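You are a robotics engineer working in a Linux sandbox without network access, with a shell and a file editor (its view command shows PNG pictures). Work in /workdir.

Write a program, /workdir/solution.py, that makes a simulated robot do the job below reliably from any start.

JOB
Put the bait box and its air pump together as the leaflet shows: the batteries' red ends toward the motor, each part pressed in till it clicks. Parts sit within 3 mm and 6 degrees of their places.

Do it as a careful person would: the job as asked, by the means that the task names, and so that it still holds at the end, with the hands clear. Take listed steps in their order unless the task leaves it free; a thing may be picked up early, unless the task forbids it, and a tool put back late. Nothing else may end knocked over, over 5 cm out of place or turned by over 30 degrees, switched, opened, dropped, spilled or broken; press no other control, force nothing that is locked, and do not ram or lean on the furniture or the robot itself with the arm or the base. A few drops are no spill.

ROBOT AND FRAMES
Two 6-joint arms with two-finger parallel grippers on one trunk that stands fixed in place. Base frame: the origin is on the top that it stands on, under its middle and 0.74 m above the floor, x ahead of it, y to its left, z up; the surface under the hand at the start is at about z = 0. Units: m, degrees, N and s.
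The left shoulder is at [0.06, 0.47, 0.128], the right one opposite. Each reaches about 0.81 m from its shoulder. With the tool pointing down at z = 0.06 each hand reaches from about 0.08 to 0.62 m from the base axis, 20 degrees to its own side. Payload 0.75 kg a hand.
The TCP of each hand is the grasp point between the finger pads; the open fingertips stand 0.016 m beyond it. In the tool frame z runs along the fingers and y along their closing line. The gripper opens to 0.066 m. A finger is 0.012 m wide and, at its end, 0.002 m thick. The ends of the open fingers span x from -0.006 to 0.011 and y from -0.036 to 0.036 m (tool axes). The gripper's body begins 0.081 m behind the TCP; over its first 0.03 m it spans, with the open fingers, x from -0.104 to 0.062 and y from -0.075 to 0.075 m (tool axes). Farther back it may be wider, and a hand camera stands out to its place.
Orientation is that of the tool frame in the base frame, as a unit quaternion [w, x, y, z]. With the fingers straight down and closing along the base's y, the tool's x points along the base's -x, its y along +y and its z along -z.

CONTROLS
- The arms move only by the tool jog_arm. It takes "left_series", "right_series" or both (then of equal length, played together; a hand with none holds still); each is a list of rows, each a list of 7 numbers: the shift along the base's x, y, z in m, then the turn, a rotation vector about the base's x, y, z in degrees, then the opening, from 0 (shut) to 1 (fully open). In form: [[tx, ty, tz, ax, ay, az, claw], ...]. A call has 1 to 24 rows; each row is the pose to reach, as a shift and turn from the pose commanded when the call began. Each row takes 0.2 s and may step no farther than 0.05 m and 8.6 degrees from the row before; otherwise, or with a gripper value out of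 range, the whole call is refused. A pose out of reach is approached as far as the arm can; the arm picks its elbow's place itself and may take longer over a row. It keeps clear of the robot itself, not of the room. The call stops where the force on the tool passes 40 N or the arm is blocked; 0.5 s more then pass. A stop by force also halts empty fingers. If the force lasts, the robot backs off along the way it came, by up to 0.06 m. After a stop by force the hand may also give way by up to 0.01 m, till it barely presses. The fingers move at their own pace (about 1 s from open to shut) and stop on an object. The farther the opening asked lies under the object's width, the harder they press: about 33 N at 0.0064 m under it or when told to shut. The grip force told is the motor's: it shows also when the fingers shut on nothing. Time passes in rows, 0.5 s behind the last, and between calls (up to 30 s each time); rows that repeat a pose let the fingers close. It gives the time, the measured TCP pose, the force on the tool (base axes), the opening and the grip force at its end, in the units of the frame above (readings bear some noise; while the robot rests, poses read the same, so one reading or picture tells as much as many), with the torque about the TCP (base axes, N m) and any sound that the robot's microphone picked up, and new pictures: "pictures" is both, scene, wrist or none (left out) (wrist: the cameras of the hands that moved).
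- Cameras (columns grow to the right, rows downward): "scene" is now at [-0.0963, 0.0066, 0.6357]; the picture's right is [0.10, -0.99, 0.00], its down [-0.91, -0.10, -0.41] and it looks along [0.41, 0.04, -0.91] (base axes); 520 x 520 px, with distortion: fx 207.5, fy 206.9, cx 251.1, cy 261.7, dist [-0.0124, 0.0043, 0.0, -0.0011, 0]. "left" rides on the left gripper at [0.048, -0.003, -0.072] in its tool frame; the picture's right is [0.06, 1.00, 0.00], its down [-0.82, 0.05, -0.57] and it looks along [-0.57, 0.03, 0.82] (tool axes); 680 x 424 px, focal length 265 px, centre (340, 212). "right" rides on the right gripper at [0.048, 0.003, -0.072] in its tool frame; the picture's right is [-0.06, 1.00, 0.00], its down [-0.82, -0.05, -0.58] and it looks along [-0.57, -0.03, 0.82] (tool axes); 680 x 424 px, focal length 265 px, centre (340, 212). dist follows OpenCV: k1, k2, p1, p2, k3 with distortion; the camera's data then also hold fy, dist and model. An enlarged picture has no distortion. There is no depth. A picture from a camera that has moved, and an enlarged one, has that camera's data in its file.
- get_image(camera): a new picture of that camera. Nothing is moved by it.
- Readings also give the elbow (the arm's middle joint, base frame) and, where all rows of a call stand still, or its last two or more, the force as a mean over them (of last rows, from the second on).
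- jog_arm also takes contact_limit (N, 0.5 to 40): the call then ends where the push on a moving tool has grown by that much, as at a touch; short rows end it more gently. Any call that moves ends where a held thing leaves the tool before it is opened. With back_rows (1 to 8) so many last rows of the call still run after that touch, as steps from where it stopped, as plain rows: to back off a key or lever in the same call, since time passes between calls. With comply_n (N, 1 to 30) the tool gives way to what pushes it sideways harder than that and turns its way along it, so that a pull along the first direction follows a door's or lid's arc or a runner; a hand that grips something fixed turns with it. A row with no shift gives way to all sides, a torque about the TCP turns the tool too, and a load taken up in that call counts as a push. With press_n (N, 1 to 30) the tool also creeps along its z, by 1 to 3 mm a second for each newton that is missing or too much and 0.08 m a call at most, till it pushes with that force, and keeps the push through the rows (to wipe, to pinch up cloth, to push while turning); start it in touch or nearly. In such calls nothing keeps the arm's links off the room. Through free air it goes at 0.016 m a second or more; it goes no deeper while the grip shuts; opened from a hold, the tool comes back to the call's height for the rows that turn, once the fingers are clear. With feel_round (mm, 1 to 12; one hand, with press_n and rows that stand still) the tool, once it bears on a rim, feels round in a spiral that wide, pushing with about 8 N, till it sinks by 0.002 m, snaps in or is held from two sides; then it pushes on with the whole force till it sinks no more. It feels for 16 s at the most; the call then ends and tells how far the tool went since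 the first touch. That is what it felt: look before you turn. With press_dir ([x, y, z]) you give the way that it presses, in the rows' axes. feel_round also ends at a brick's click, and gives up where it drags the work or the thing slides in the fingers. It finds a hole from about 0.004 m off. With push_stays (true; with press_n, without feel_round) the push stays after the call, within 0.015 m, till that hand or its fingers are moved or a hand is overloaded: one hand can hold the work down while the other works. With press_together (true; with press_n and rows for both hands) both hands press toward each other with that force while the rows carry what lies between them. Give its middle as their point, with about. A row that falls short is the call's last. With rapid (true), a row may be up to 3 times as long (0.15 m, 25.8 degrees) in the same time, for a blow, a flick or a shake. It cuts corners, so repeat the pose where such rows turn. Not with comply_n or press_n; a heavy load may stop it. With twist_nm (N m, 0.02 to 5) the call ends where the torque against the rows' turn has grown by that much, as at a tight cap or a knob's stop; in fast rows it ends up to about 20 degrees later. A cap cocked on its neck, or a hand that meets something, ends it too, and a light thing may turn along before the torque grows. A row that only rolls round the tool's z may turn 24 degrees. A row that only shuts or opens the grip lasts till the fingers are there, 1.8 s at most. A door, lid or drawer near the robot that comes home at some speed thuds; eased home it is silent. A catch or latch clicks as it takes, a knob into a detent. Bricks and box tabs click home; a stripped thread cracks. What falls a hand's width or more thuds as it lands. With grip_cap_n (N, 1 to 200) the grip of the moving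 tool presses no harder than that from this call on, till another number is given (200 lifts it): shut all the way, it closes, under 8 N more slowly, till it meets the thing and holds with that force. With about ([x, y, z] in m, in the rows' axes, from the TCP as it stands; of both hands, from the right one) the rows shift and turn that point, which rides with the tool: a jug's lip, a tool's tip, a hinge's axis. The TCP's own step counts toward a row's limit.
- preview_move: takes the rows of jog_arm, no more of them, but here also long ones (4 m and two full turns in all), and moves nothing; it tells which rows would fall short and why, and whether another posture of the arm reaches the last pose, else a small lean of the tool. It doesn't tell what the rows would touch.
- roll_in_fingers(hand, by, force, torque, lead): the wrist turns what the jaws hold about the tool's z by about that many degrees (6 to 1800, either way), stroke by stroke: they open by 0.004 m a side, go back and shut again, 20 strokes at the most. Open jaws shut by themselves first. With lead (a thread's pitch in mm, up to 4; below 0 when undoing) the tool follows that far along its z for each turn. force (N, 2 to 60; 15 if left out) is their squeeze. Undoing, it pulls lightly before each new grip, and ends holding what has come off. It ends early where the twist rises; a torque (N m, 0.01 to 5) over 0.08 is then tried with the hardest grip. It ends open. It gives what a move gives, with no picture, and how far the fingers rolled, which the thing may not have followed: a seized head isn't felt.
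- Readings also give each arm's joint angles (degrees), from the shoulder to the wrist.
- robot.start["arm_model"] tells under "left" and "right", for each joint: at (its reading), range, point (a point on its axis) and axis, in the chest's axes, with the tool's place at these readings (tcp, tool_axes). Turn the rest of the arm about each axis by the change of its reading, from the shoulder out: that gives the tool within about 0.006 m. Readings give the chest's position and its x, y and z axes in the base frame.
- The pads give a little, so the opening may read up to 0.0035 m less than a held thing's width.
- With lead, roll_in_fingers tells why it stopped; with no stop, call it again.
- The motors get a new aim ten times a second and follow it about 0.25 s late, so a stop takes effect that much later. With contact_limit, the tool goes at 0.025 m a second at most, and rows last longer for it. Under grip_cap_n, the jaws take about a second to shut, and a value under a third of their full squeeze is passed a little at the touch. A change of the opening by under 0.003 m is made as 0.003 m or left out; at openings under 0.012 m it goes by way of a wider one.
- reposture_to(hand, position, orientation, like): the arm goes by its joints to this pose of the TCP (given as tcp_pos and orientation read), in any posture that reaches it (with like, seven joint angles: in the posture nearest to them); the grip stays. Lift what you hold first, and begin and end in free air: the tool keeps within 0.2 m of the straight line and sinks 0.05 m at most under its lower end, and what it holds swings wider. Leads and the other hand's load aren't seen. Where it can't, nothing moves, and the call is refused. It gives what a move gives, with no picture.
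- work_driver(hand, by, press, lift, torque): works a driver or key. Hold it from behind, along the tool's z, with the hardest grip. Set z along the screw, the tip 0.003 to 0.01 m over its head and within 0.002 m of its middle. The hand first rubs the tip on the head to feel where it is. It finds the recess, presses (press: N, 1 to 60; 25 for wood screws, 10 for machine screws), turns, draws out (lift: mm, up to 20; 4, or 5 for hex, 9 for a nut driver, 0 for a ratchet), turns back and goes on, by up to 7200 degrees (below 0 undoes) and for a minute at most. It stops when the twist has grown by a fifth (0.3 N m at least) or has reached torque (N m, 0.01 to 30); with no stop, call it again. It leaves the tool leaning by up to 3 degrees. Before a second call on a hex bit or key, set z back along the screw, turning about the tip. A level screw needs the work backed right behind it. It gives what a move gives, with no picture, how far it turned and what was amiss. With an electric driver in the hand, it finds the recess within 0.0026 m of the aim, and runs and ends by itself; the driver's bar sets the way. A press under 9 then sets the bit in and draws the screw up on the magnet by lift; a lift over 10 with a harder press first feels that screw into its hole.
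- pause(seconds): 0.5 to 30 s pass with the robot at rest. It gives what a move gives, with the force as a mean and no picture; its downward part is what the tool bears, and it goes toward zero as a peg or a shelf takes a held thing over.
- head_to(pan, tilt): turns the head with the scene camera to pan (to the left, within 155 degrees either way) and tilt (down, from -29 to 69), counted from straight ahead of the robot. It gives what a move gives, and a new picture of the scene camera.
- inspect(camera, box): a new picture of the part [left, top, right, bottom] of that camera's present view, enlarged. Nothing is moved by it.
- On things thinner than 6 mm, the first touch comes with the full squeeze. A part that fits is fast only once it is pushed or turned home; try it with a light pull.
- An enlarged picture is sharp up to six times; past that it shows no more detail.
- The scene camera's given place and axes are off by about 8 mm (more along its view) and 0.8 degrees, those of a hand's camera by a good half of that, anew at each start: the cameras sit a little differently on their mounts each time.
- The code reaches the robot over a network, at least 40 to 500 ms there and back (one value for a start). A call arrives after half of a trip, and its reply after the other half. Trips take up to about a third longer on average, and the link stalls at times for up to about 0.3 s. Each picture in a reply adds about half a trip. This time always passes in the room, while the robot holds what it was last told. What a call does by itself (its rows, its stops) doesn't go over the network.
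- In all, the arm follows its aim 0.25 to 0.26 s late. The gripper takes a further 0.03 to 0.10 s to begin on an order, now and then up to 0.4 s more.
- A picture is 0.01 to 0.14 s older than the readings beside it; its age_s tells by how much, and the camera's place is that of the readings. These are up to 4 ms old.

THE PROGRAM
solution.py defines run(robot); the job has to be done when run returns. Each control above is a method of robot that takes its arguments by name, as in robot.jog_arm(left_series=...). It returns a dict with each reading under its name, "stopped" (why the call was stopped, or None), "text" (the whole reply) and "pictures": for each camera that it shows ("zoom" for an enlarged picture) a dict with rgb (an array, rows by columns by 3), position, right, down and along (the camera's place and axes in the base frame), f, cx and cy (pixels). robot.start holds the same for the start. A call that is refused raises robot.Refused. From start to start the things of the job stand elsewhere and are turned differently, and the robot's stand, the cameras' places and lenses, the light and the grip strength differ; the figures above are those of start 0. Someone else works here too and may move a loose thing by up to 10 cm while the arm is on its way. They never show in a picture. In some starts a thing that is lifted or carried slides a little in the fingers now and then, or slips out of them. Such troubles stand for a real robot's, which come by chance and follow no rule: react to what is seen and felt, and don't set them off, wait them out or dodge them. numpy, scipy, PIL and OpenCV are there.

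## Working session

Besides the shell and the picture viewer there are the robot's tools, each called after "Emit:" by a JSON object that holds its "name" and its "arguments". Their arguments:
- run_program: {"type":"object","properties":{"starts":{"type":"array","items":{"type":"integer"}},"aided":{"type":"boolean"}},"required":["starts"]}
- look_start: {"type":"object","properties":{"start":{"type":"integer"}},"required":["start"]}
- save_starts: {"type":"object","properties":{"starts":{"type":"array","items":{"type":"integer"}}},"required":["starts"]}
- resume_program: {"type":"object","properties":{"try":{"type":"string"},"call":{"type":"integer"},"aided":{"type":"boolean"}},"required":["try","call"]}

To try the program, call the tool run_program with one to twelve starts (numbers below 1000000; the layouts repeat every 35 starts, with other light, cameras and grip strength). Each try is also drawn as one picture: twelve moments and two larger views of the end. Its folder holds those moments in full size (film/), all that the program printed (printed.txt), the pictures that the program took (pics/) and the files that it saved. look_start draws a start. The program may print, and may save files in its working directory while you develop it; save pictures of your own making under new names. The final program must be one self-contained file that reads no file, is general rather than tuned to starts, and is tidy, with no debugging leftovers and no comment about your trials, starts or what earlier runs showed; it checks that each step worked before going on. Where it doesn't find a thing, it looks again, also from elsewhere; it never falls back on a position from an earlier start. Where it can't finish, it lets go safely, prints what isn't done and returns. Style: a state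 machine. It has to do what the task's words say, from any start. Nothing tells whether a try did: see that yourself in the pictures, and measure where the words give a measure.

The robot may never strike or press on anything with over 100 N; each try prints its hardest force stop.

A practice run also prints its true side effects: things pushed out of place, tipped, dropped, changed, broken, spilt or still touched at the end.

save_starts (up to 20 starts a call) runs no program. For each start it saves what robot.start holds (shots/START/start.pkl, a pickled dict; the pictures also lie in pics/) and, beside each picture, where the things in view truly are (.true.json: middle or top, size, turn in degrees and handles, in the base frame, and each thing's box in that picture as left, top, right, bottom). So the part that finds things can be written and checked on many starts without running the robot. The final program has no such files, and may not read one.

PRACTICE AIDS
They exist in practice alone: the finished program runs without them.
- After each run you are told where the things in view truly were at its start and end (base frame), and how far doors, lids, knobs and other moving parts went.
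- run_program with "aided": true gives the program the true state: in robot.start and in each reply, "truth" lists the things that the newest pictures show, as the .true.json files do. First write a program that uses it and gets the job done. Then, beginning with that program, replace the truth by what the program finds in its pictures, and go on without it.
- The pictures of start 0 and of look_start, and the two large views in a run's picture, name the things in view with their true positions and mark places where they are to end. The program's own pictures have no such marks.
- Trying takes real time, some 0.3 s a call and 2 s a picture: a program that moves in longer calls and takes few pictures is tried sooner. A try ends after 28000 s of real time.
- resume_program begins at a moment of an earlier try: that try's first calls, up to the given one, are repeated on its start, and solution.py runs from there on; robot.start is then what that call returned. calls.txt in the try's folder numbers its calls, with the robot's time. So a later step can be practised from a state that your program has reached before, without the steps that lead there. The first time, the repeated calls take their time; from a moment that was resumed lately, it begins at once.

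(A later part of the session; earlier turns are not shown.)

```bash
cd /workdir && ls -la . src ex && wc -l src/*.py ex/*.py && cat mk.sh
```

```text
.:
total 104
drwxr-xr-x  9 agent agent  4096 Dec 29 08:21 .
drwxr-xr-x 22 root  root   4096 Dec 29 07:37 ..
drwxr-xr-x  2 agent agent  4096 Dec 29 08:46 ex
-rw-r--r--  1 agent agent   522 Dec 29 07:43 lay.py
-rwxr-xr-x  1 agent agent   196 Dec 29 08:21 mk.sh
-rw-r--r--  1 agent agent   547 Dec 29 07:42 mont.py
drwxr-xr-x  2 agent agent  4096 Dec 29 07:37 pics
drwxr-xr-x 13 agent agent  4096 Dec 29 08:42 runs
drwxr-xr-x 27 agent agent  4096 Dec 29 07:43 shots
-rw-r--r--  1 agent agent 55513 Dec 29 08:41 solution.py
drwxr-xr-x  2 agent agent  4096 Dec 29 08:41 src
drwxr-xr-x  3 agent agent  4096 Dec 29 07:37 start0
drwxr-xr-x  2 agent agent  4096 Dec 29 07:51 v

ex:
total 112
drwxr-xr-x 2 agent agent 4096 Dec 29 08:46 .
drwxr-xr-x 9 agent agent 4096 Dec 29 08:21 ..
-rw-r--r-- 1 agent agent 2860 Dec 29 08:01 base.py
-rw-r--r-- 1 agent agent 1585 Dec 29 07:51 cols.py
-rw-r--r-- 1 agent agent  812 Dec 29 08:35 dev.py
-rw-r--r-- 1 agent agent 3493 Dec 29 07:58 dims.py
-rw-r--r-- 1 agent agent  974 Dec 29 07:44 e1.py
-rw-r--r-- 1 agent agent 1123 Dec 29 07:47 e2.py
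-rw-r--r-- 1 agent agent  642 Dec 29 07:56 e3.py
-rw-r--r-- 1 agent agent 1258 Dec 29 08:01 e4.py
-rw-r--r-- 1 agent agent 1828 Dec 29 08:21 e5.py
-rw-r--r-- 1 agent agent 1361 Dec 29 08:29 e6.py
-rw-r--r-- 1 agent agent 3354 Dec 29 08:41 e7.py
-rw-r--r-- 1 agent agent 3995 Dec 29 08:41 hook.py
-rw-r--r-- 1 agent agent 3163 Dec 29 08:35 old_kin.py
-rw-r--r-- 1 agent agent 3375 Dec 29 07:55 opt.py
-rw-r--r-- 1 agent agent 1584 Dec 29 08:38 plan_test.py
-rw-r--r-- 1 agent agent 1165 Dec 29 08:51 plan_test2.py
-rw-r--r-- 1 agent agent  609 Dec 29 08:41 r1.py
-rw-r--r-- 1 agent agent 1371 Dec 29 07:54 t1.py
-rw-r--r-- 1 agent agent  655 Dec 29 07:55 t2.py
-rw-r--r-- 1 agent agent 1451 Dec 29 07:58 t3.py
-rw-r--r-- 1 agent agent 3156 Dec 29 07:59 t4.py
-rw-r--r-- 1 agent agent  744 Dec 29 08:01 t5.py
-rw-r--r-- 1 agent agent 2036 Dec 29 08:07 t6.py
-rw-r--r-- 1 agent agent 1840 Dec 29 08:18 t7.py
-rw-r--r-- 1 agent agent  417 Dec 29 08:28 t8.py
-rw-r--r-- 1 agent agent  656 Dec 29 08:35 t9.py

src:
total 68
drwxr-xr-x 2 agent agent  4096 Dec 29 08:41 .
drwxr-xr-x 9 agent agent  4096 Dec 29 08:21 ..
-rw-r--r-- 1 agent agent  1859 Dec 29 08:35 a_geom.py
-rw-r--r-- 1 agent agent  7901 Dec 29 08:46 b_shape.py
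-rw-r--r-- 1 agent agent  3570 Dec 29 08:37 c_parts.py
-rw-r--r-- 1 agent agent 11067 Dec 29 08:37 d_vision.py
-rw-r--r-- 1 agent agent  5957 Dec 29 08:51 e_kin.py
-rw-r--r-- 1 agent agent  7520 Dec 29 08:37 f_arm.py
-rw-r--r-- 1 agent agent 11499 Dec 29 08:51 g_plan.py
-rw-r--r-- 1 agent agent  2552 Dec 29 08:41 i_cell.py
   73 src/a_geom.py
  159 src/b_shape.py
   62 src/c_parts.py
  218 src/d_vision.py
  128 src/e_kin.py
  156 src/f_arm.py
  228 src/g_plan.py
   58 src/i_cell.py
   52 ex/base.py
   27 ex/cols.py
   16 ex/dev.py
   53 ex/dims.py
   16 ex/e1.py
   23 ex/e2.py
   15 ex/e3.py
   19 ex/e4.py
   29 ex/e5.py
   24 ex/e6.py
   48 ex/e7.py
   62 ex/hook.py
   58 ex/old_kin.py
   50 ex/opt.py
   24 ex/plan_test.py
   18 ex/plan_test2.py
    7 ex/r1.py
   19 ex/t1.py
   10 ex/t2.py
   23 ex/t3.py
   49 ex/t4.py
   13 ex/t5.py
   26 ex/t6.py
   30 ex/t7.py
    8 ex/t8.py
    9 ex/t9.py
 1810 total
#!/bin/bash
# usage: mk.sh [extra files]  -> solution.py from src plus extras
cat src/*.py "$@" > solution.py && python3 -c "import ast;ast.parse(open('solution.py').read())" && wc -l solution.py
```

```bash
cd /workdir && cat src/a_geom.py src/b_shape.py src/c_parts.py
```

```text
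"""Assemble the aerated bait box: lid, pump, batteries, cover, air pipe, hatch plug."""
import itertools
from dataclasses import dataclass, field

import cv2
import numpy as np
from scipy.spatial.transform import Rotation

MM = 0.001
DEG = np.pi / 180
X, Y, Z = np.eye(3)


# ---------------------------------------------------------------- rigid motions

def turn(vector):
    """Rotation matrix of a rotation vector in radians."""
    return cv2.Rodrigues(np.asarray(vector, float))[0]


def turn_vector(matrix):
    return Rotation.from_matrix(matrix).as_rotvec()


def pose(position=(0, 0, 0), axes=None):
    result = np.eye(4)
    result[:3, 3] = position
    if axes is not None:
        result[:3, :3] = axes
    return result


def inverse(frame):
    return pose(-frame[:3, :3].T @ frame[:3, 3], frame[:3, :3].T)


def carry(frame, points):
    return np.asarray(points, float) @ frame[:3, :3].T + frame[:3, 3]


def shifted(frame, shift):
    return pose(frame[:3, 3] + shift, frame[:3, :3])


def nudged(frame, step):
    """The frame shifted by step[:3] and turned about its own origin by step[3:]."""
    return pose(frame[:3, 3] + step[:3], turn(step[3:]) @ frame[:3, :3])


def difference(frame, origin):
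    """The step that nudges origin onto frame."""
    return np.r_[frame[:3, 3] - origin[:3, 3], turn_vector(frame[:3, :3] @ origin[:3, :3].T)]


def heading(frame):
    return np.arctan2(frame[1, 0], frame[0, 0])


def norm(vector):
    return np.linalg.norm(vector, axis=-1)


def unit(vector):
    return vector / np.maximum(norm(vector), 1e-12)[..., None]


def wrapped(angle):
    return (angle + np.pi) % (2 * np.pi) - np.pi


def spread(shift, rotation):
    """Covariance of a pose from its standard deviations along and about the axes."""
    return np.diag(np.r_[np.broadcast_to(shift, 3), np.broadcast_to(rotation, 3)] ** 2.0)

# ---------------------------------------------------------------- solids and their outlines

GREEN, YELLOW, RED, BLUE, PALE, DARK, WOOD, OTHER, ROBOT = range(9)
NOTHING = -1
ALONG_X, ALONG_Y = turn(90 * DEG * Y), turn(-90 * DEG * X)


class Solid:
    """An upright prism on a rounded rectangle, which covers boxes and cylinders; given in mm."""

    def __init__(self, colour, centre, size, corner=0.0, bevel=0.0, axes=None, holes=(), traced=True):
        self.colour, self.holes, self.traced = colour, holes, traced
        self.frame = pose(np.array(centre, float) * MM, axes)
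        self.half = np.array(size, float) * MM / 2
        self.bevel = bevel * MM
        self.corner = max(corner, bevel) * MM
        self.radius = norm(self.half)
        self.planes = self.bounding_planes()

    def bounding_planes(self):
        angles = np.arange(0, 360, 15 if self.corner > 5 * MM else 45 if self.corner > MM else 90) * DEG
        ring = np.c_[np.cos(angles), np.sin(angles), 0 * angles]
        normals = np.vstack([ring, Z, -Z] + ([unit(ring + Z), unit(ring - Z)] if self.bevel > MM else []))
        core = self.half - [self.corner, self.corner, self.bevel]
        reach = np.abs(normals) @ core + norm(normals[:, :2]) * (self.corner - self.bevel) + self.bevel
        normals = normals @ self.frame[:3, :3].T
        return normals, reach + normals @ self.frame[:3, 3]

    def span(self, eye, rays):
        """The distances at which rays from the eye enter and leave the solid's hull."""
        normals, reach = self.planes
        rate = rays @ normals.T
        rate[np.abs(rate) < 1e-9] = 1e-9
        meet = (reach - normals @ eye) / rate
        return np.where(rate < 0, meet, -np.inf).max(1), np.where(rate > 0, meet, np.inf).min(1)

    def hit(self, eye, rays):
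        """The distance along each ray to the solid's surface."""
        offset = self.frame[:3, 3] - eye
        near = offset @ offset - (rays @ offset) ** 2 < self.radius ** 2
        result = np.full(len(rays), np.inf)
        if near.any():
            enter, leave = self.span(eye, rays[near])
            for hole in self.holes:
                first, last = hole.span(eye, rays[near])
                enter = np.where((first <= enter) & (enter < last), last, enter)
            result[near] = np.where((enter < leave) & (enter > 0), enter, np.inf)
        return result

    def distance(self, points):
        """Signed distance of points from the solid's hull."""
        local = np.abs(carry(inverse(self.frame), points))
        plan = local[:, :2] - self.half[:2] + self.corner
        side = norm(np.maximum(plan, 0)) + np.minimum(plan.max(1), 0) - self.corner
        both = np.c_[side, local[:, 2] - self.half[2]]
        return norm(np.maximum(both, 0)) + np.minimum(both.max(1), 0)

    def shell(self, step):
        """Points spread over the faces of the solid's bounding box."""
        ticks = [np.linspace(-half, half, int(np.ceil(2 * half / step)) + 1) for half in self.half]
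        grid = np.array(list(itertools.product(*ticks)))
        return carry(self.frame, grid[(np.abs(grid) > self.half - 1e-6).any(1)])

    def profile(self, step):
        """Evenly spaced points round the rounded rectangle, with their outward normals."""
        core = self.half[:2] - self.corner
        points, normals = [], []
        for k, signs in enumerate([(1, 1), (-1, 1), (-1, -1), (1, -1)]):
            centre, before = core * signs, core * (signs[1], -signs[0])
            count = int(round(norm(centre - before) / step))
            share = (np.arange(count)[:, None] + 0.5) / max(count, 1)
            facing = np.array([np.cos(k * np.pi / 2), np.sin(k * np.pi / 2)])
            points.append(before + share * (centre - before) + self.corner * facing)
            normals.append(np.tile(facing, (count, 1)))
            count = int(round(self.corner * np.pi / 2 / step))
            angles = (k + (np.arange(count) + 0.5) / max(count, 1)) * np.pi / 2
            normals.append(np.c_[np.cos(angles), np.sin(angles)])
            points.append(centre + self.corner * normals[-1])
        points, normals = np.vstack(points), np.vstack(normals)
        return np.c_[points, 0 * points[:, 0]], np.c_[normals, 0 * points[:, 0]]

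    def outline(self, eye, step, hollow=False):
        """Points of the silhouette seen from the eye, with the normals that point off the material."""
        eye = carry(inverse(self.frame), eye)
        rim, side = self.profile(step)
        side = -side if hollow else side
        points, normals = [], []
        for cap in (Z, -Z):
            spine = rim - self.bevel * side + cap * (self.half[2] - self.bevel)
            sight = eye - spine
            to_side, to_cap = (sight * side).sum(1), sight @ cap
            edge = to_side * to_cap < 0
            normals.append(unit(np.abs(to_cap[edge, None]) * side[edge] + np.abs(to_side[edge, None]) * cap))
            points.append(spine[edge] + self.bevel * normals[-1])
        count = 0 if hollow else int(round(2 * (self.half[2] - self.bevel) / step))
        heights = ((np.arange(count) + 0.5) / max(count, 1) * 2 - 1) * (self.half[2] - self.bevel)
        for signs, way in itertools.product(itertools.product((1, -1), repeat=2), (1, -1)):
            centre = (self.half[:2] - self.corner) * signs
            sight = eye[:2] - centre
            if count and norm(sight) > self.corner:
                angle = np.arctan2(sight[1], sight[0]) + way * np.arccos(self.corner / norm(sight))
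                normal = np.array([np.cos(angle), np.sin(angle), 0])
                if (normal[:2] * signs >= 0).all():
                    points.append(np.r_[centre, 0] + self.corner * normal + heights[:, None] * Z)
                    normals.append(np.tile(normal, (count, 1)))
        return carry(self.frame, np.vstack(points)), np.vstack(normals) @ self.frame[:3, :3].T


def block(colour, xs, ys, zs, **rest):
    spans = np.array([xs, ys, zs], float)
    return Solid(colour, spans.mean(1), np.abs(spans[:, 1] - spans[:, 0]), **rest)


def post(colour, x, y, zs, diameter, **rest):
    return Solid(colour, (x, y, np.mean(zs)), (diameter, diameter, zs[1] - zs[0]), diameter / 2, **rest)


def roller(colour, xs, diameter, **rest):
    return Solid(colour, (np.mean(xs), 0, 0), (diameter, diameter, xs[1] - xs[0]), diameter / 2, axes=ALONG_X, **rest)


@dataclass(eq=False)
class Body:
    """A shape, which is a list of solids, at a pose."""
    name: str
    solids: list
    frame: np.ndarray = field(default_factory=pose)

    def at(self, frame):
        return Body(self.name, self.solids, frame)

    def outline(self, eye, step):
        eye = carry(inverse(self.frame), eye)
        pieces = [(*piece.outline(eye, step, piece is not solid), solid.colour)
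                  for solid in self.solids if solid.traced for piece in (solid, *solid.holes) if piece.traced]
        points, normals = (np.vstack([piece[k] for piece in pieces]) for k in (0, 1))
        colours = np.concatenate([np.full(len(piece[0]), piece[2]) for piece in pieces])
        return carry(self.frame, points), normals @ self.frame[:3, :3].T, colours

    def distance(self, points):
        local = carry(inverse(self.frame), points)
        return np.min([solid.distance(local) for solid in self.solids], axis=0)

    def shell(self, step=0.014):
        return carry(self.frame, np.vstack([solid.shell(step) for solid in self.solids]))


def cast(bodies, eye, rays):
    """Distance and colour of what each ray from the eye meets first."""
    depth, colour = np.full(len(rays), np.inf), np.full(len(rays), NOTHING)
    for body in bodies:
        origin, local = carry(inverse(body.frame), eye), rays @ body.frame[:3, :3]
        for solid in body.solids:
            hit = solid.hit(origin, local)
            colour[hit < depth] = solid.colour
            depth = np.minimum(depth, hit)
    return depth, colour


# ---------------------------------------------------------------- the parts, in mm

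def cradle(x, wings):
    """A black end wall of a battery bay with its low side walls."""
    return [block(DARK, (x - 1.2, x + 1.2), (-16, 16), (10, 30)),
            *(block(DARK, np.add(wings, x), (side * 13.6, side * 16), (10, 24)) for side in (1, -1))]


SHAPES = {
    'box': [block(PALE, (-100, 100), (-70, 70), (0, 84), corner=14, bevel=4)],
    'lid': [block(GREEN, (-101, 101), (-71, 71), (7, 14), corner=13,
                  holes=(post(GREEN, -52, -26, (6.99, 14.01), 45), post(GREEN, 61, -28, (6.99, 14.01), 23))),
            block(GREEN, (4, 16), (-40, 2), (11, 38), bevel=3)],
    'pump': [block(YELLOW, (-82, 82), (-20, 20), (0, 10), bevel=2),
             block(YELLOW, (40, 82), (-20, 20), (10, 44), bevel=4),
             post(OTHER, 61, 0, (44, 55), 6, traced=False),
             *cradle(-77.2, (0, 9.4)), *cradle(-22, (-9.4, 9.4)), *cradle(33.2, (-9.4, 0))],
    'battery': [roller(BLUE, (-23, 11.5), 26), roller(RED, (11.5, 22.5), 26)],
    'cover': [block(DARK, (-60, 60), (-20, 20), (0, 33.5), bevel=0.8)],
    'plug': [post(RED, 0, 0, (0, 8), 42, bevel=0.6), post(RED, 0, 0, (8, 11), 54, bevel=0.6),
             post(RED, 0, 0, (11, 29), 21.5, bevel=0.6)],
    'pipe': [block(PALE, (-6, 6), (-6, 72.5), (128, 140), bevel=2.3), post(PALE, 0, 0, (50, 128), 6),
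             post(PALE, 0, 66, (115, 128), 13.5), post(DARK, 0, 0, (0, 25), 16, traced=False)],
    'stand': [block(WOOD, (-120, 20), (-45, 45), (0, 14)), block(WOOD, (-20, 20), (-20, 20), (0, 50))],
    'leaflet': [Solid(PALE, (0, 70, 133), (420, 4, 302), axes=turn(-28 * DEG * X))],
}

HAND = [block(ROBOT, (-22, 26), (-75, 75), (-112, -76)), block(ROBOT, (-104, -22), (-22, 22), (-135, -81)),
        block(ROBOT, (26, 62), (-10, 10), (-92, -62)), block(ROBOT, (-32, 32), (-32, 32), (-215, -112))]
FIXTURES = [Body('pole', [post(ROBOT, -8, 0, (0, 400), 84)]),
            *(Body('mount', [post(ROBOT, 60, y, (0, 25), 200), post(ROBOT, 60, y, (25, 150), 140)]) for y in (470, -470))]


class Finger:
    """The outline that one fingertip shows to its own hand's camera."""
    traced, holes, colour = True, (), DARK
    CORNERS = np.array([[-17.8, 4.5, -30], [-1.4, 0, 16], [8.4, 0, 16], [8.4, 1.9, 16], [14.7, 14.5, -14]]) * MM
    HULLS = (np.array([[-1.4, 0, 16], [8.4, 0, 16], [-1.4, 2, 16], [8.4, 2, 16], [-26, 6, -52], [-26, 26, -52],
                       [21, 5, -40], [21, 25, -40]]) * MM,
             np.array([[x, y, z] for x, z in ((20, -37), (27, -47), (30, -54), (27, -61), (10, -60))
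                       for y in (5, 26.5)]) * MM)

    def __init__(self, side, opening):
        self.corners, *self.hulls = [(points + opening / 2 * Y) * (1, side, 1) for points in (self.CORNERS, *self.HULLS)]

    def outline(self, eye, step, hollow=False):
        points, normals = [], []
        for first, last in (self.corners[:2], self.corners[1:3], self.corners[3:]):
            share = np.linspace(0.08, 0.92, int(norm(last - first) / step))[:, None]
            points.append(first + share * (last - first))
            normal = unit(np.cross(last - first, points[-1] - eye))
            normals.append(normal * np.sign(normal @ (first - self.corners.mean(0)))[:, None])
        return np.vstack(points), np.vstack(normals)

    def hit(self, eye, rays):
        return np.full(len(rays), np.inf)

    def shell(self):
        tip, root = self.hulls[0][:4], self.hulls[0][[4, 6, 5, 7]]
        return np.vstack([tip + share * (root - tip) for share in np.linspace(0, 1.2, 10)])
```

```bash
cd /workdir && cat src/d_vision.py src/e_kin.py
```

```text
# ---------------------------------------------------------------- pictures

def soft(value):
    return 0.5 + 0.5 * np.tanh(value)


def tint(logs, colour):
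    """How far log RGB values lean to a colour; about zero on the colour's border, one well inside it."""
    red, blue = logs[..., 0] - logs[..., 1], logs[..., 2] - logs[..., 1]
    light = logs.max(-1)
    if colour == GREEN:
        return np.minimum((-red - 0.06) / 0.12, (0.04 - blue) / 0.08)
    if colour == YELLOW:
        return np.minimum((-blue - 1.3 * red - 0.27) / 0.2, (red + 0.12) / 0.08)
    if colour == RED:
        return (red + 0.8 * blue - 0.2) / 0.18
    if colour == BLUE:
        return np.minimum((blue - red - 0.25) / 0.25, (blue - 0.06) / 0.12)
    if colour == WOOD:
        return np.min([(red - blue - 0.28) / 0.12, (red - 0.02) / 0.08, -tint(logs, RED), -tint(logs, YELLOW)], 0)
    if colour == PALE:
        return np.min([(0.35 - np.abs(red - blue)) / 0.14, (red + 0.12) / 0.05, (light - 4.3) / 0.3], 0)
    return (5.3 - light) / 0.4 - np.maximum(logs.max(-1) - logs.min(-1) - 0.2, 0) / 0.16


def camera_frame(picture):
    """The camera's pose as read, with x to the right, y down and z along the view."""
    axes = np.c_[picture['right'], picture['down'], picture['along']]
    return pose(picture['position'], Rotation.from_matrix(axes).as_matrix())


class View:
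    """A picture, and the link that stands for its pinhole camera."""

    def __init__(self, picture, camera):
        self.rgb, self.focal = picture['rgb'], picture['f']
        self.centre = np.array([picture['cx'], picture['cy']]) - 0.5
        self.camera, self.frame = camera, camera.frame
        self.logs = np.log(cv2.GaussianBlur(self.rgb.astype(np.float32), (0, 0), 0.6) + 10)
        self.size = np.array(self.rgb.shape[1::-1])
        self.robot = []
        self.masked = np.zeros(self.rgb.shape[:2], np.uint8)

    @property
    def eye(self):
        return self.frame[:3, 3]

    def project(self, points):
        local = carry(inverse(self.frame), points)
        depth = np.maximum(local[..., 2], 0.005)
        return local[..., :2] / depth[..., None] * self.focal + self.centre, depth

    def rays(self, pixels):
        flat = (np.asarray(pixels, float) - self.centre) / self.focal
        return unit(np.concatenate([flat, np.ones_like(flat[..., :1])], -1)) @ self.frame[:3, :3].T

    def at_height(self, pixels, height):
        rays = self.rays(pixels)
        return self.eye + rays * ((height - self.eye[2]) / np.minimum(rays[..., 2:], -1e-3))

    def mask(self, points):
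        """Leave out the part of the picture that the hull of these points covers."""
        hull = cv2.convexHull(np.clip(self.project(points)[0], -9000, 9000).astype(np.int32))
        cv2.fillConvexPoly(self.masked, hull, 1)
        cv2.polylines(self.masked, [hull], True, 1, 7)

    def shows(self, pixels, margin=4):
        inside = ((pixels >= margin) & (pixels < self.size - margin)).all(-1)
        spots = np.clip(pixels, 0, self.size - 1).astype(int)
        return inside & (self.masked[spots[..., 1], spots[..., 0]] == 0)


@dataclass
class Edges:
    """The visible outline points of some bodies in one view."""
    view: View
    points: np.ndarray
    normals: np.ndarray
    inside: np.ndarray
    outside: np.ndarray
    length: float

    def projected(self):
        """Pixels, outward directions in the picture, and pixels per metre."""
        pixels, depth = self.view.project(self.points)
        local = self.normals @ self.view.frame[:3, :3]
        return pixels, unit(local[:, :2]), self.view.focal / depth

    def slopes(self, pivot):
        """How each point moves along its outward direction, in pixels, when the bodies are nudged about the pivot."""
        pixels, outward, scale = self.projected()
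        slant = (outward * (pixels - self.view.centre)).sum(1) / self.view.focal
        gradient = (np.c_[outward, -slant] * scale[:, None]) @ self.view.frame[:3, :3].T
        return np.c_[gradient, np.cross(self.points - pivot, gradient)]

    def response(self, reach):
        """For each point and each offset within reach: how well an edge there fits the colours expected."""
        pixels, outward, _ = self.projected()
        offsets = np.arange(-reach - 3, reach + 4)
        spots = (pixels[:, None] + offsets[:, None] * outward[:, None]).astype(np.float32)
        along = (outward[:, None, ::-1] * (1, -1)).astype(np.float32)
        logs = np.mean([cv2.remap(self.view.logs, spots + k * along, None, cv2.INTER_LINEAR,
                                  borderMode=cv2.BORDER_REPLICATE) for k in (-1, 0, 1)], 0)
        values = np.exp(logs / 2)
        strength = norm(values[:, 4:-2] - values[:, 2:-4])
        inner, outer = (logs[:, :-6] + logs[:, 1:-5]) / 2, (logs[:, 6:] + logs[:, 5:-1]) / 2
        match = np.zeros_like(strength)
        for colour in np.unique(self.inside):
            rows = self.inside == colour
            own, beyond = tint(inner[rows], colour), tint(outer[rows], colour)
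            match[rows] = soft(3 * own + 1) * soft(3 * (own - beyond) - 2) * soft(2 + (colour == DARK) * 2 - 2 * beyond)
        for colour in set(self.outside) & {GREEN, YELLOW, RED, BLUE}:
            rows = self.outside == colour
            match[rows] *= 0.15 + 0.85 * soft(2 * tint(outer[rows], colour) + 1.5)
        return strength, match * np.tanh(strength / 0.8) * self.view.shows(spots[:, 3:-3])

    def candidates(self, reach):
        """Offsets and scores of the three best edges near each point."""
        strength, score = self.response(reach)
        before, middle, after = strength[:, :-2], strength[:, 1:-1], strength[:, 2:]
        peaks = np.where((middle >= before) & (middle > after), score[:, 1:-1], 0)
        best = np.argsort(-peaks, axis=1)[:, :3]
        before, middle, after, peaks = (np.take_along_axis(a, best, 1) for a in (before, middle, after, peaks))
        fine = 0.5 * (before - after) / np.minimum(before - 2 * middle + after, -1e-6)
        return best - reach + 1 + np.clip(fine, -0.5, 0.5), peaks


def visible_edges(view, bodies, others):
    """The outline of the bodies where it stands against another colour and nothing hides it."""
    depth = min(max(norm(body.frame[:3, 3] - view.eye), 0.1) for body in bodies)
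    step = np.clip(5 * depth / view.focal, 1.2 * MM, 4 * MM)
    points, normals, inside = (np.concatenate(a) for a in zip(*[body.outline(view.eye, step) for body in bodies]))
    pixels, depth = view.project(points)
    keep = view.shows(pixels) & (depth > 0.02)
    points, normals, inside, depth = points[keep], normals[keep], inside[keep], depth[keep]
    beside = points + normals * (0.3 * MM + 1.5 * depth / view.focal)[:, None] - view.eye
    met, outside = cast([*bodies, *others, *view.robot], view.eye, unit(beside))
    keep = (met > norm(beside) - 2.5 * MM) & (outside != inside) & ~((outside == ROBOT) & (inside == DARK))
    met, _ = cast([*others, *view.robot], view.eye, unit(points - view.eye))
    keep &= met > norm(points - view.eye) - 2.5 * MM
    return Edges(view, points[keep], normals[keep], inside[keep], outside[keep], step)


# ---------------------------------------------------------------- fitting shapes to pictures

@dataclass
class Fit:
    frame: np.ndarray
    evidence: np.ndarray
    share: float
    length: float

    def good(self, share=0.55, length=0.04):
        """Whether enough of the expected outline was found where the fit puts it."""
        return self.share >= share and self.length >= length


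def coarse_step(outlines, pivot, covariance, random):
    """Search the prior's range at random for the nudge that lays the outlines on matching edges."""
    spread = np.linalg.cholesky(covariance)
    tables = []
    for edges in outlines:
        slopes = edges.slopes(pivot)
        reach = int(np.clip(2.5 * np.percentile(norm(slopes @ spread), 80), 6, 90))
        tables.append((slopes, reach, edges.response(reach)[1].astype(np.float32)))
    best = np.zeros((1, 6))
    for width in (1.0, 0.5, 0.25, 0.12, 0.06):
        trials = np.vstack([best, best[random.integers(len(best), size=700)] + width * random.normal(size=(700, 6))])
        total = -0.004 * (trials ** 2).sum(1) * sum(len(slopes) for slopes, _, _ in tables)
        for slopes, reach, score in tables:
            blur = max(1.0, width * reach / 8)
            widened = cv2.GaussianBlur(cv2.dilate(score, np.ones((1, 2 * int(blur / 2) + 1), np.uint8)),
                                       (2 * int(3 * blur) + 1, 1), blur)
            offsets = np.rint(trials @ (slopes @ spread).T).astype(int)
            found = widened[np.arange(len(slopes)), np.clip(offsets + reach, 0, 2 * reach)]
            total += (found * (np.abs(offsets) <= reach)).sum(1)
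        best = trials[np.argsort(-total)[:12]]
    return spread @ best[0]


def fit(bodies, frame, prior, views, others=(), search=True):
    """Move bodies that ride on a frame until their outlines lie on the pictures' edges.

    The prior is the information on the frame as given; the evidence returned is that of the pictures alone.
    """
    start, result = frame, Fit(frame, np.zeros((6, 6)), 0.0, 0.0)
    mounts = [inverse(frame) @ body.frame for body in bodies]

    def outlines():
        moved = [body.at(frame @ mount) for body, mount in zip(bodies, mounts)]
        return [edges for edges in (visible_edges(view, moved, others) for view in views) if len(edges.points) > 3]

    random = np.random.default_rng(0)
    for narrowing in (1.0, 0.15) if search else ():
        if seen := outlines():
            frame = nudged(frame, coarse_step(seen, frame[:3, 3], np.linalg.inv(prior) * narrowing, random))
    for reach, widths in ((10, (5, 4, 3, 2)), (6, (3, 2, 1.5, 1)), (4, (1.5, 1, 1, 1))):
        if not (seen := outlines()):
            return result
        slopes = np.vstack([edges.slopes(frame[:3, 3]) for edges in seen])
        offsets, scores = (np.vstack(a) for a in zip(*[edges.candidates(reach) for edges in seen]))
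        noise = np.concatenate([np.hypot(0.5, 0.2 * MM * edges.projected()[2]) for edges in seen])
        lengths = np.concatenate([np.full(len(edges.points), edges.length) for edges in seen])
        step, behind = np.zeros(6), difference(frame, start)
        for width in widths:
            misses = offsets - (slopes @ step)[:, None]
            likely = scores * np.exp(-0.5 * (misses / (1.3 * width * noise[:, None])) ** 2)
            likely /= likely.sum(1, keepdims=True) + 0.15
            weight = likely.sum(1) * lengths / 0.012 / noise ** 2
            evidence = slopes.T @ (slopes * weight[:, None])
            pull = slopes.T @ ((likely * misses).sum(1) * lengths / 0.012 / noise ** 2)
            step += np.linalg.solve(evidence + prior, pull - prior @ (behind + step))
        frame = nudged(frame, step)
        close = ((np.abs(offsets - (slopes @ step)[:, None]) < 2.2 * noise[:, None]) & (scores > 0.15)).any(1)
        result = Fit(frame, evidence, lengths[close].sum() / lengths.sum(), lengths[close].sum())
    return result



# ---------------------------------------------------------------- what is believed about poses

class Belief:
    """One Kalman filter over all links: the arms' errors, the cameras' mounts and the poses of the things."""

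    def __init__(self):
        self.links, self.covariance = [], np.zeros((0, 0))

    def enrol(self, link):
        self.links.append(link)
        self.covariance = np.pad(self.covariance, (0, 6))
        return slice(len(self.covariance) - 6, len(self.covariance))

    def correct(self, slopes, prior, step, evidence):
        """Take in a fit that began with this prior and moved by this step."""
        gain = self.covariance @ slopes.T @ prior
        self.covariance -= gain @ (np.linalg.inv(prior) - np.linalg.inv(prior + evidence)) @ gain.T
        self.covariance = (self.covariance + self.covariance.T) / 2
        for link in self.links:
            error = gain[link.rows] @ step
            link.place = link.place @ pose(error[:3], turn(error[3:]))


class Link:
    """A frame that hangs at an uncertain place on its parent and may move on from there in a known way."""

    def __init__(self, belief, parent, place, covariance):
        self.belief, self.motion = belief, pose()
        self.rows = belief.enrol(self)
        self.hang(parent, place, covariance)

    def hang(self, parent, place, covariance):
        """Forget the old place; the covariance is given in the parent's axes."""
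        self.parent, self.place = parent, place
        self.fade(0.0)
        self.loosen(covariance)

    def fade(self, memory):
        self.belief.covariance[self.rows] *= memory
        self.belief.covariance[:, self.rows] *= memory

    def loosen(self, covariance):
        axes = np.kron(np.eye(2), self.place[:3, :3])
        self.belief.covariance[self.rows, self.rows] += axes.T @ covariance @ axes

    @property
    def origin(self):
        return self.parent.frame @ self.place if self.parent else self.place

    @property
    def frame(self):
        return self.origin @ self.motion

    def slopes(self, pivot):
        """How a point that rides on the link shifts, and the link turns, with each error of the belief."""
        result = self.parent.slopes(pivot) if self.parent else np.zeros((6, len(self.belief.covariance)))
        origin = self.origin
        axes = origin[:3, :3]
        result[:, self.rows] = np.block([[axes, np.cross(axes.T, pivot - origin[:3, 3]).T], [0 * axes, axes]])
        return result


class Thing(Link):
    """A part or an obstacle. Its parent is a hand, the part that it sits in, or None on the table."""

    def __init__(self, belief, name):
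        super().__init__(belief, None, pose(), spread(0, 0))
        self.name, self.found, self.seated = name, False, False

    @property
    def body(self):
        return Body(self.name, SHAPES[self.name], self.frame)


# ---------------------------------------------------------------- arm kinematics

DOWN = np.diag([-1.0, 1.0, -1.0])


def pointing(yaw, pitch=0.0):
    """Tool axes: fingers down, then leaned by pitch about the closing line, then turned by yaw."""
    return turn(yaw * Z) @ turn(-pitch * Y) @ DOWN


def chain(places, angles):
    """The frames of an arm's six links, the last of which is the tool's."""
    steps = [place @ pose(axes=turn(axis * angle)) for place, axis, angle in zip(places, Kinematics.AXES, angles)]
    return list(itertools.accumulate(steps, np.matmul))


class Kinematics:
    """The ideal arm: swing, shoulder, elbow, forearm roll, wrist pitch and spin, sized by the robot's own model."""
    AXES = (Z, Y, Y, Z, Y, Z)

    def __init__(self, model, chest):
        joints = [0, 1, 3, 4, 5, 6]
        shoulder, elbow, wrist = np.array(model['point'])[[1, 3, 5]]
        self.shoulder = shoulder + chest
        self.upper, self.fore, self.hand = norm(np.diff([shoulder, elbow, wrist, model['tcp']], axis=0))
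        outward = np.cross(model['axis'][1], Z)
        crank = np.arctan2((elbow - shoulder) @ outward, (elbow - shoulder)[2]) - model['at'][1] * DEG
        self.limits = np.radians(model['range'])[joints] + crank * np.c_[[0, 1, -1, 0, 0, 0]]
        self.places = [pose(self.shoulder), pose(), pose(self.upper * Z), pose(self.fore * Z), pose(), pose(self.hand * Z)]

    def solve(self, tools):
        """Joint angles for tool poses, elbow up and wrist unflipped, and the reach that the arm has to spare."""
        fingers, closing = tools[..., :3, 2], tools[..., :3, 1]
        wrist = tools[..., :3, 3] - self.hand * fingers - self.shoulder
        swing, flat, span = np.arctan2(wrist[..., 1], wrist[..., 0]), norm(wrist[..., :2]), norm(wrist)
        lift = np.arccos(np.clip((self.upper ** 2 + span ** 2 - self.fore ** 2) / (2 * self.upper * span), -1, 1))
        bend = np.arccos(np.clip((span ** 2 - self.upper ** 2 - self.fore ** 2) / (2 * self.upper * self.fore), -1, 1))
        upper = np.arctan2(flat, wrist[..., 2]) - lift
        across = np.stack([-np.sin(swing), np.cos(swing), 0 * swing], -1)
        along = np.stack([np.sin(upper + bend) * np.cos(swing), np.sin(upper + bend) * np.sin(swing),
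                          np.cos(upper + bend)], -1)
        hinge = unit(np.cross(along, fingers))
        roll = np.arctan2((np.cross(across, hinge) * along).sum(-1), (across * hinge).sum(-1))
        spin = np.arctan2((np.cross(hinge, closing) * fingers).sum(-1), (hinge * closing).sum(-1))
        pitch = np.arccos(np.clip((along * fingers).sum(-1), -1, 1))
        return np.stack([swing, upper, bend, roll, pitch, spin], -1), self.upper + self.fore - span

    def forearm(self, tools):
        """Where the elbow and the wrist are at these tool poses."""
        swing, upper = np.moveaxis(self.solve(tools)[0][..., :2], -1, 0)
        way = np.stack([np.sin(upper) * np.cos(swing), np.sin(upper) * np.sin(swing), np.cos(upper)], -1)
        return self.shoulder + self.upper * way, tools[..., :3, 3] - self.hand * tools[..., :3, 2]
```

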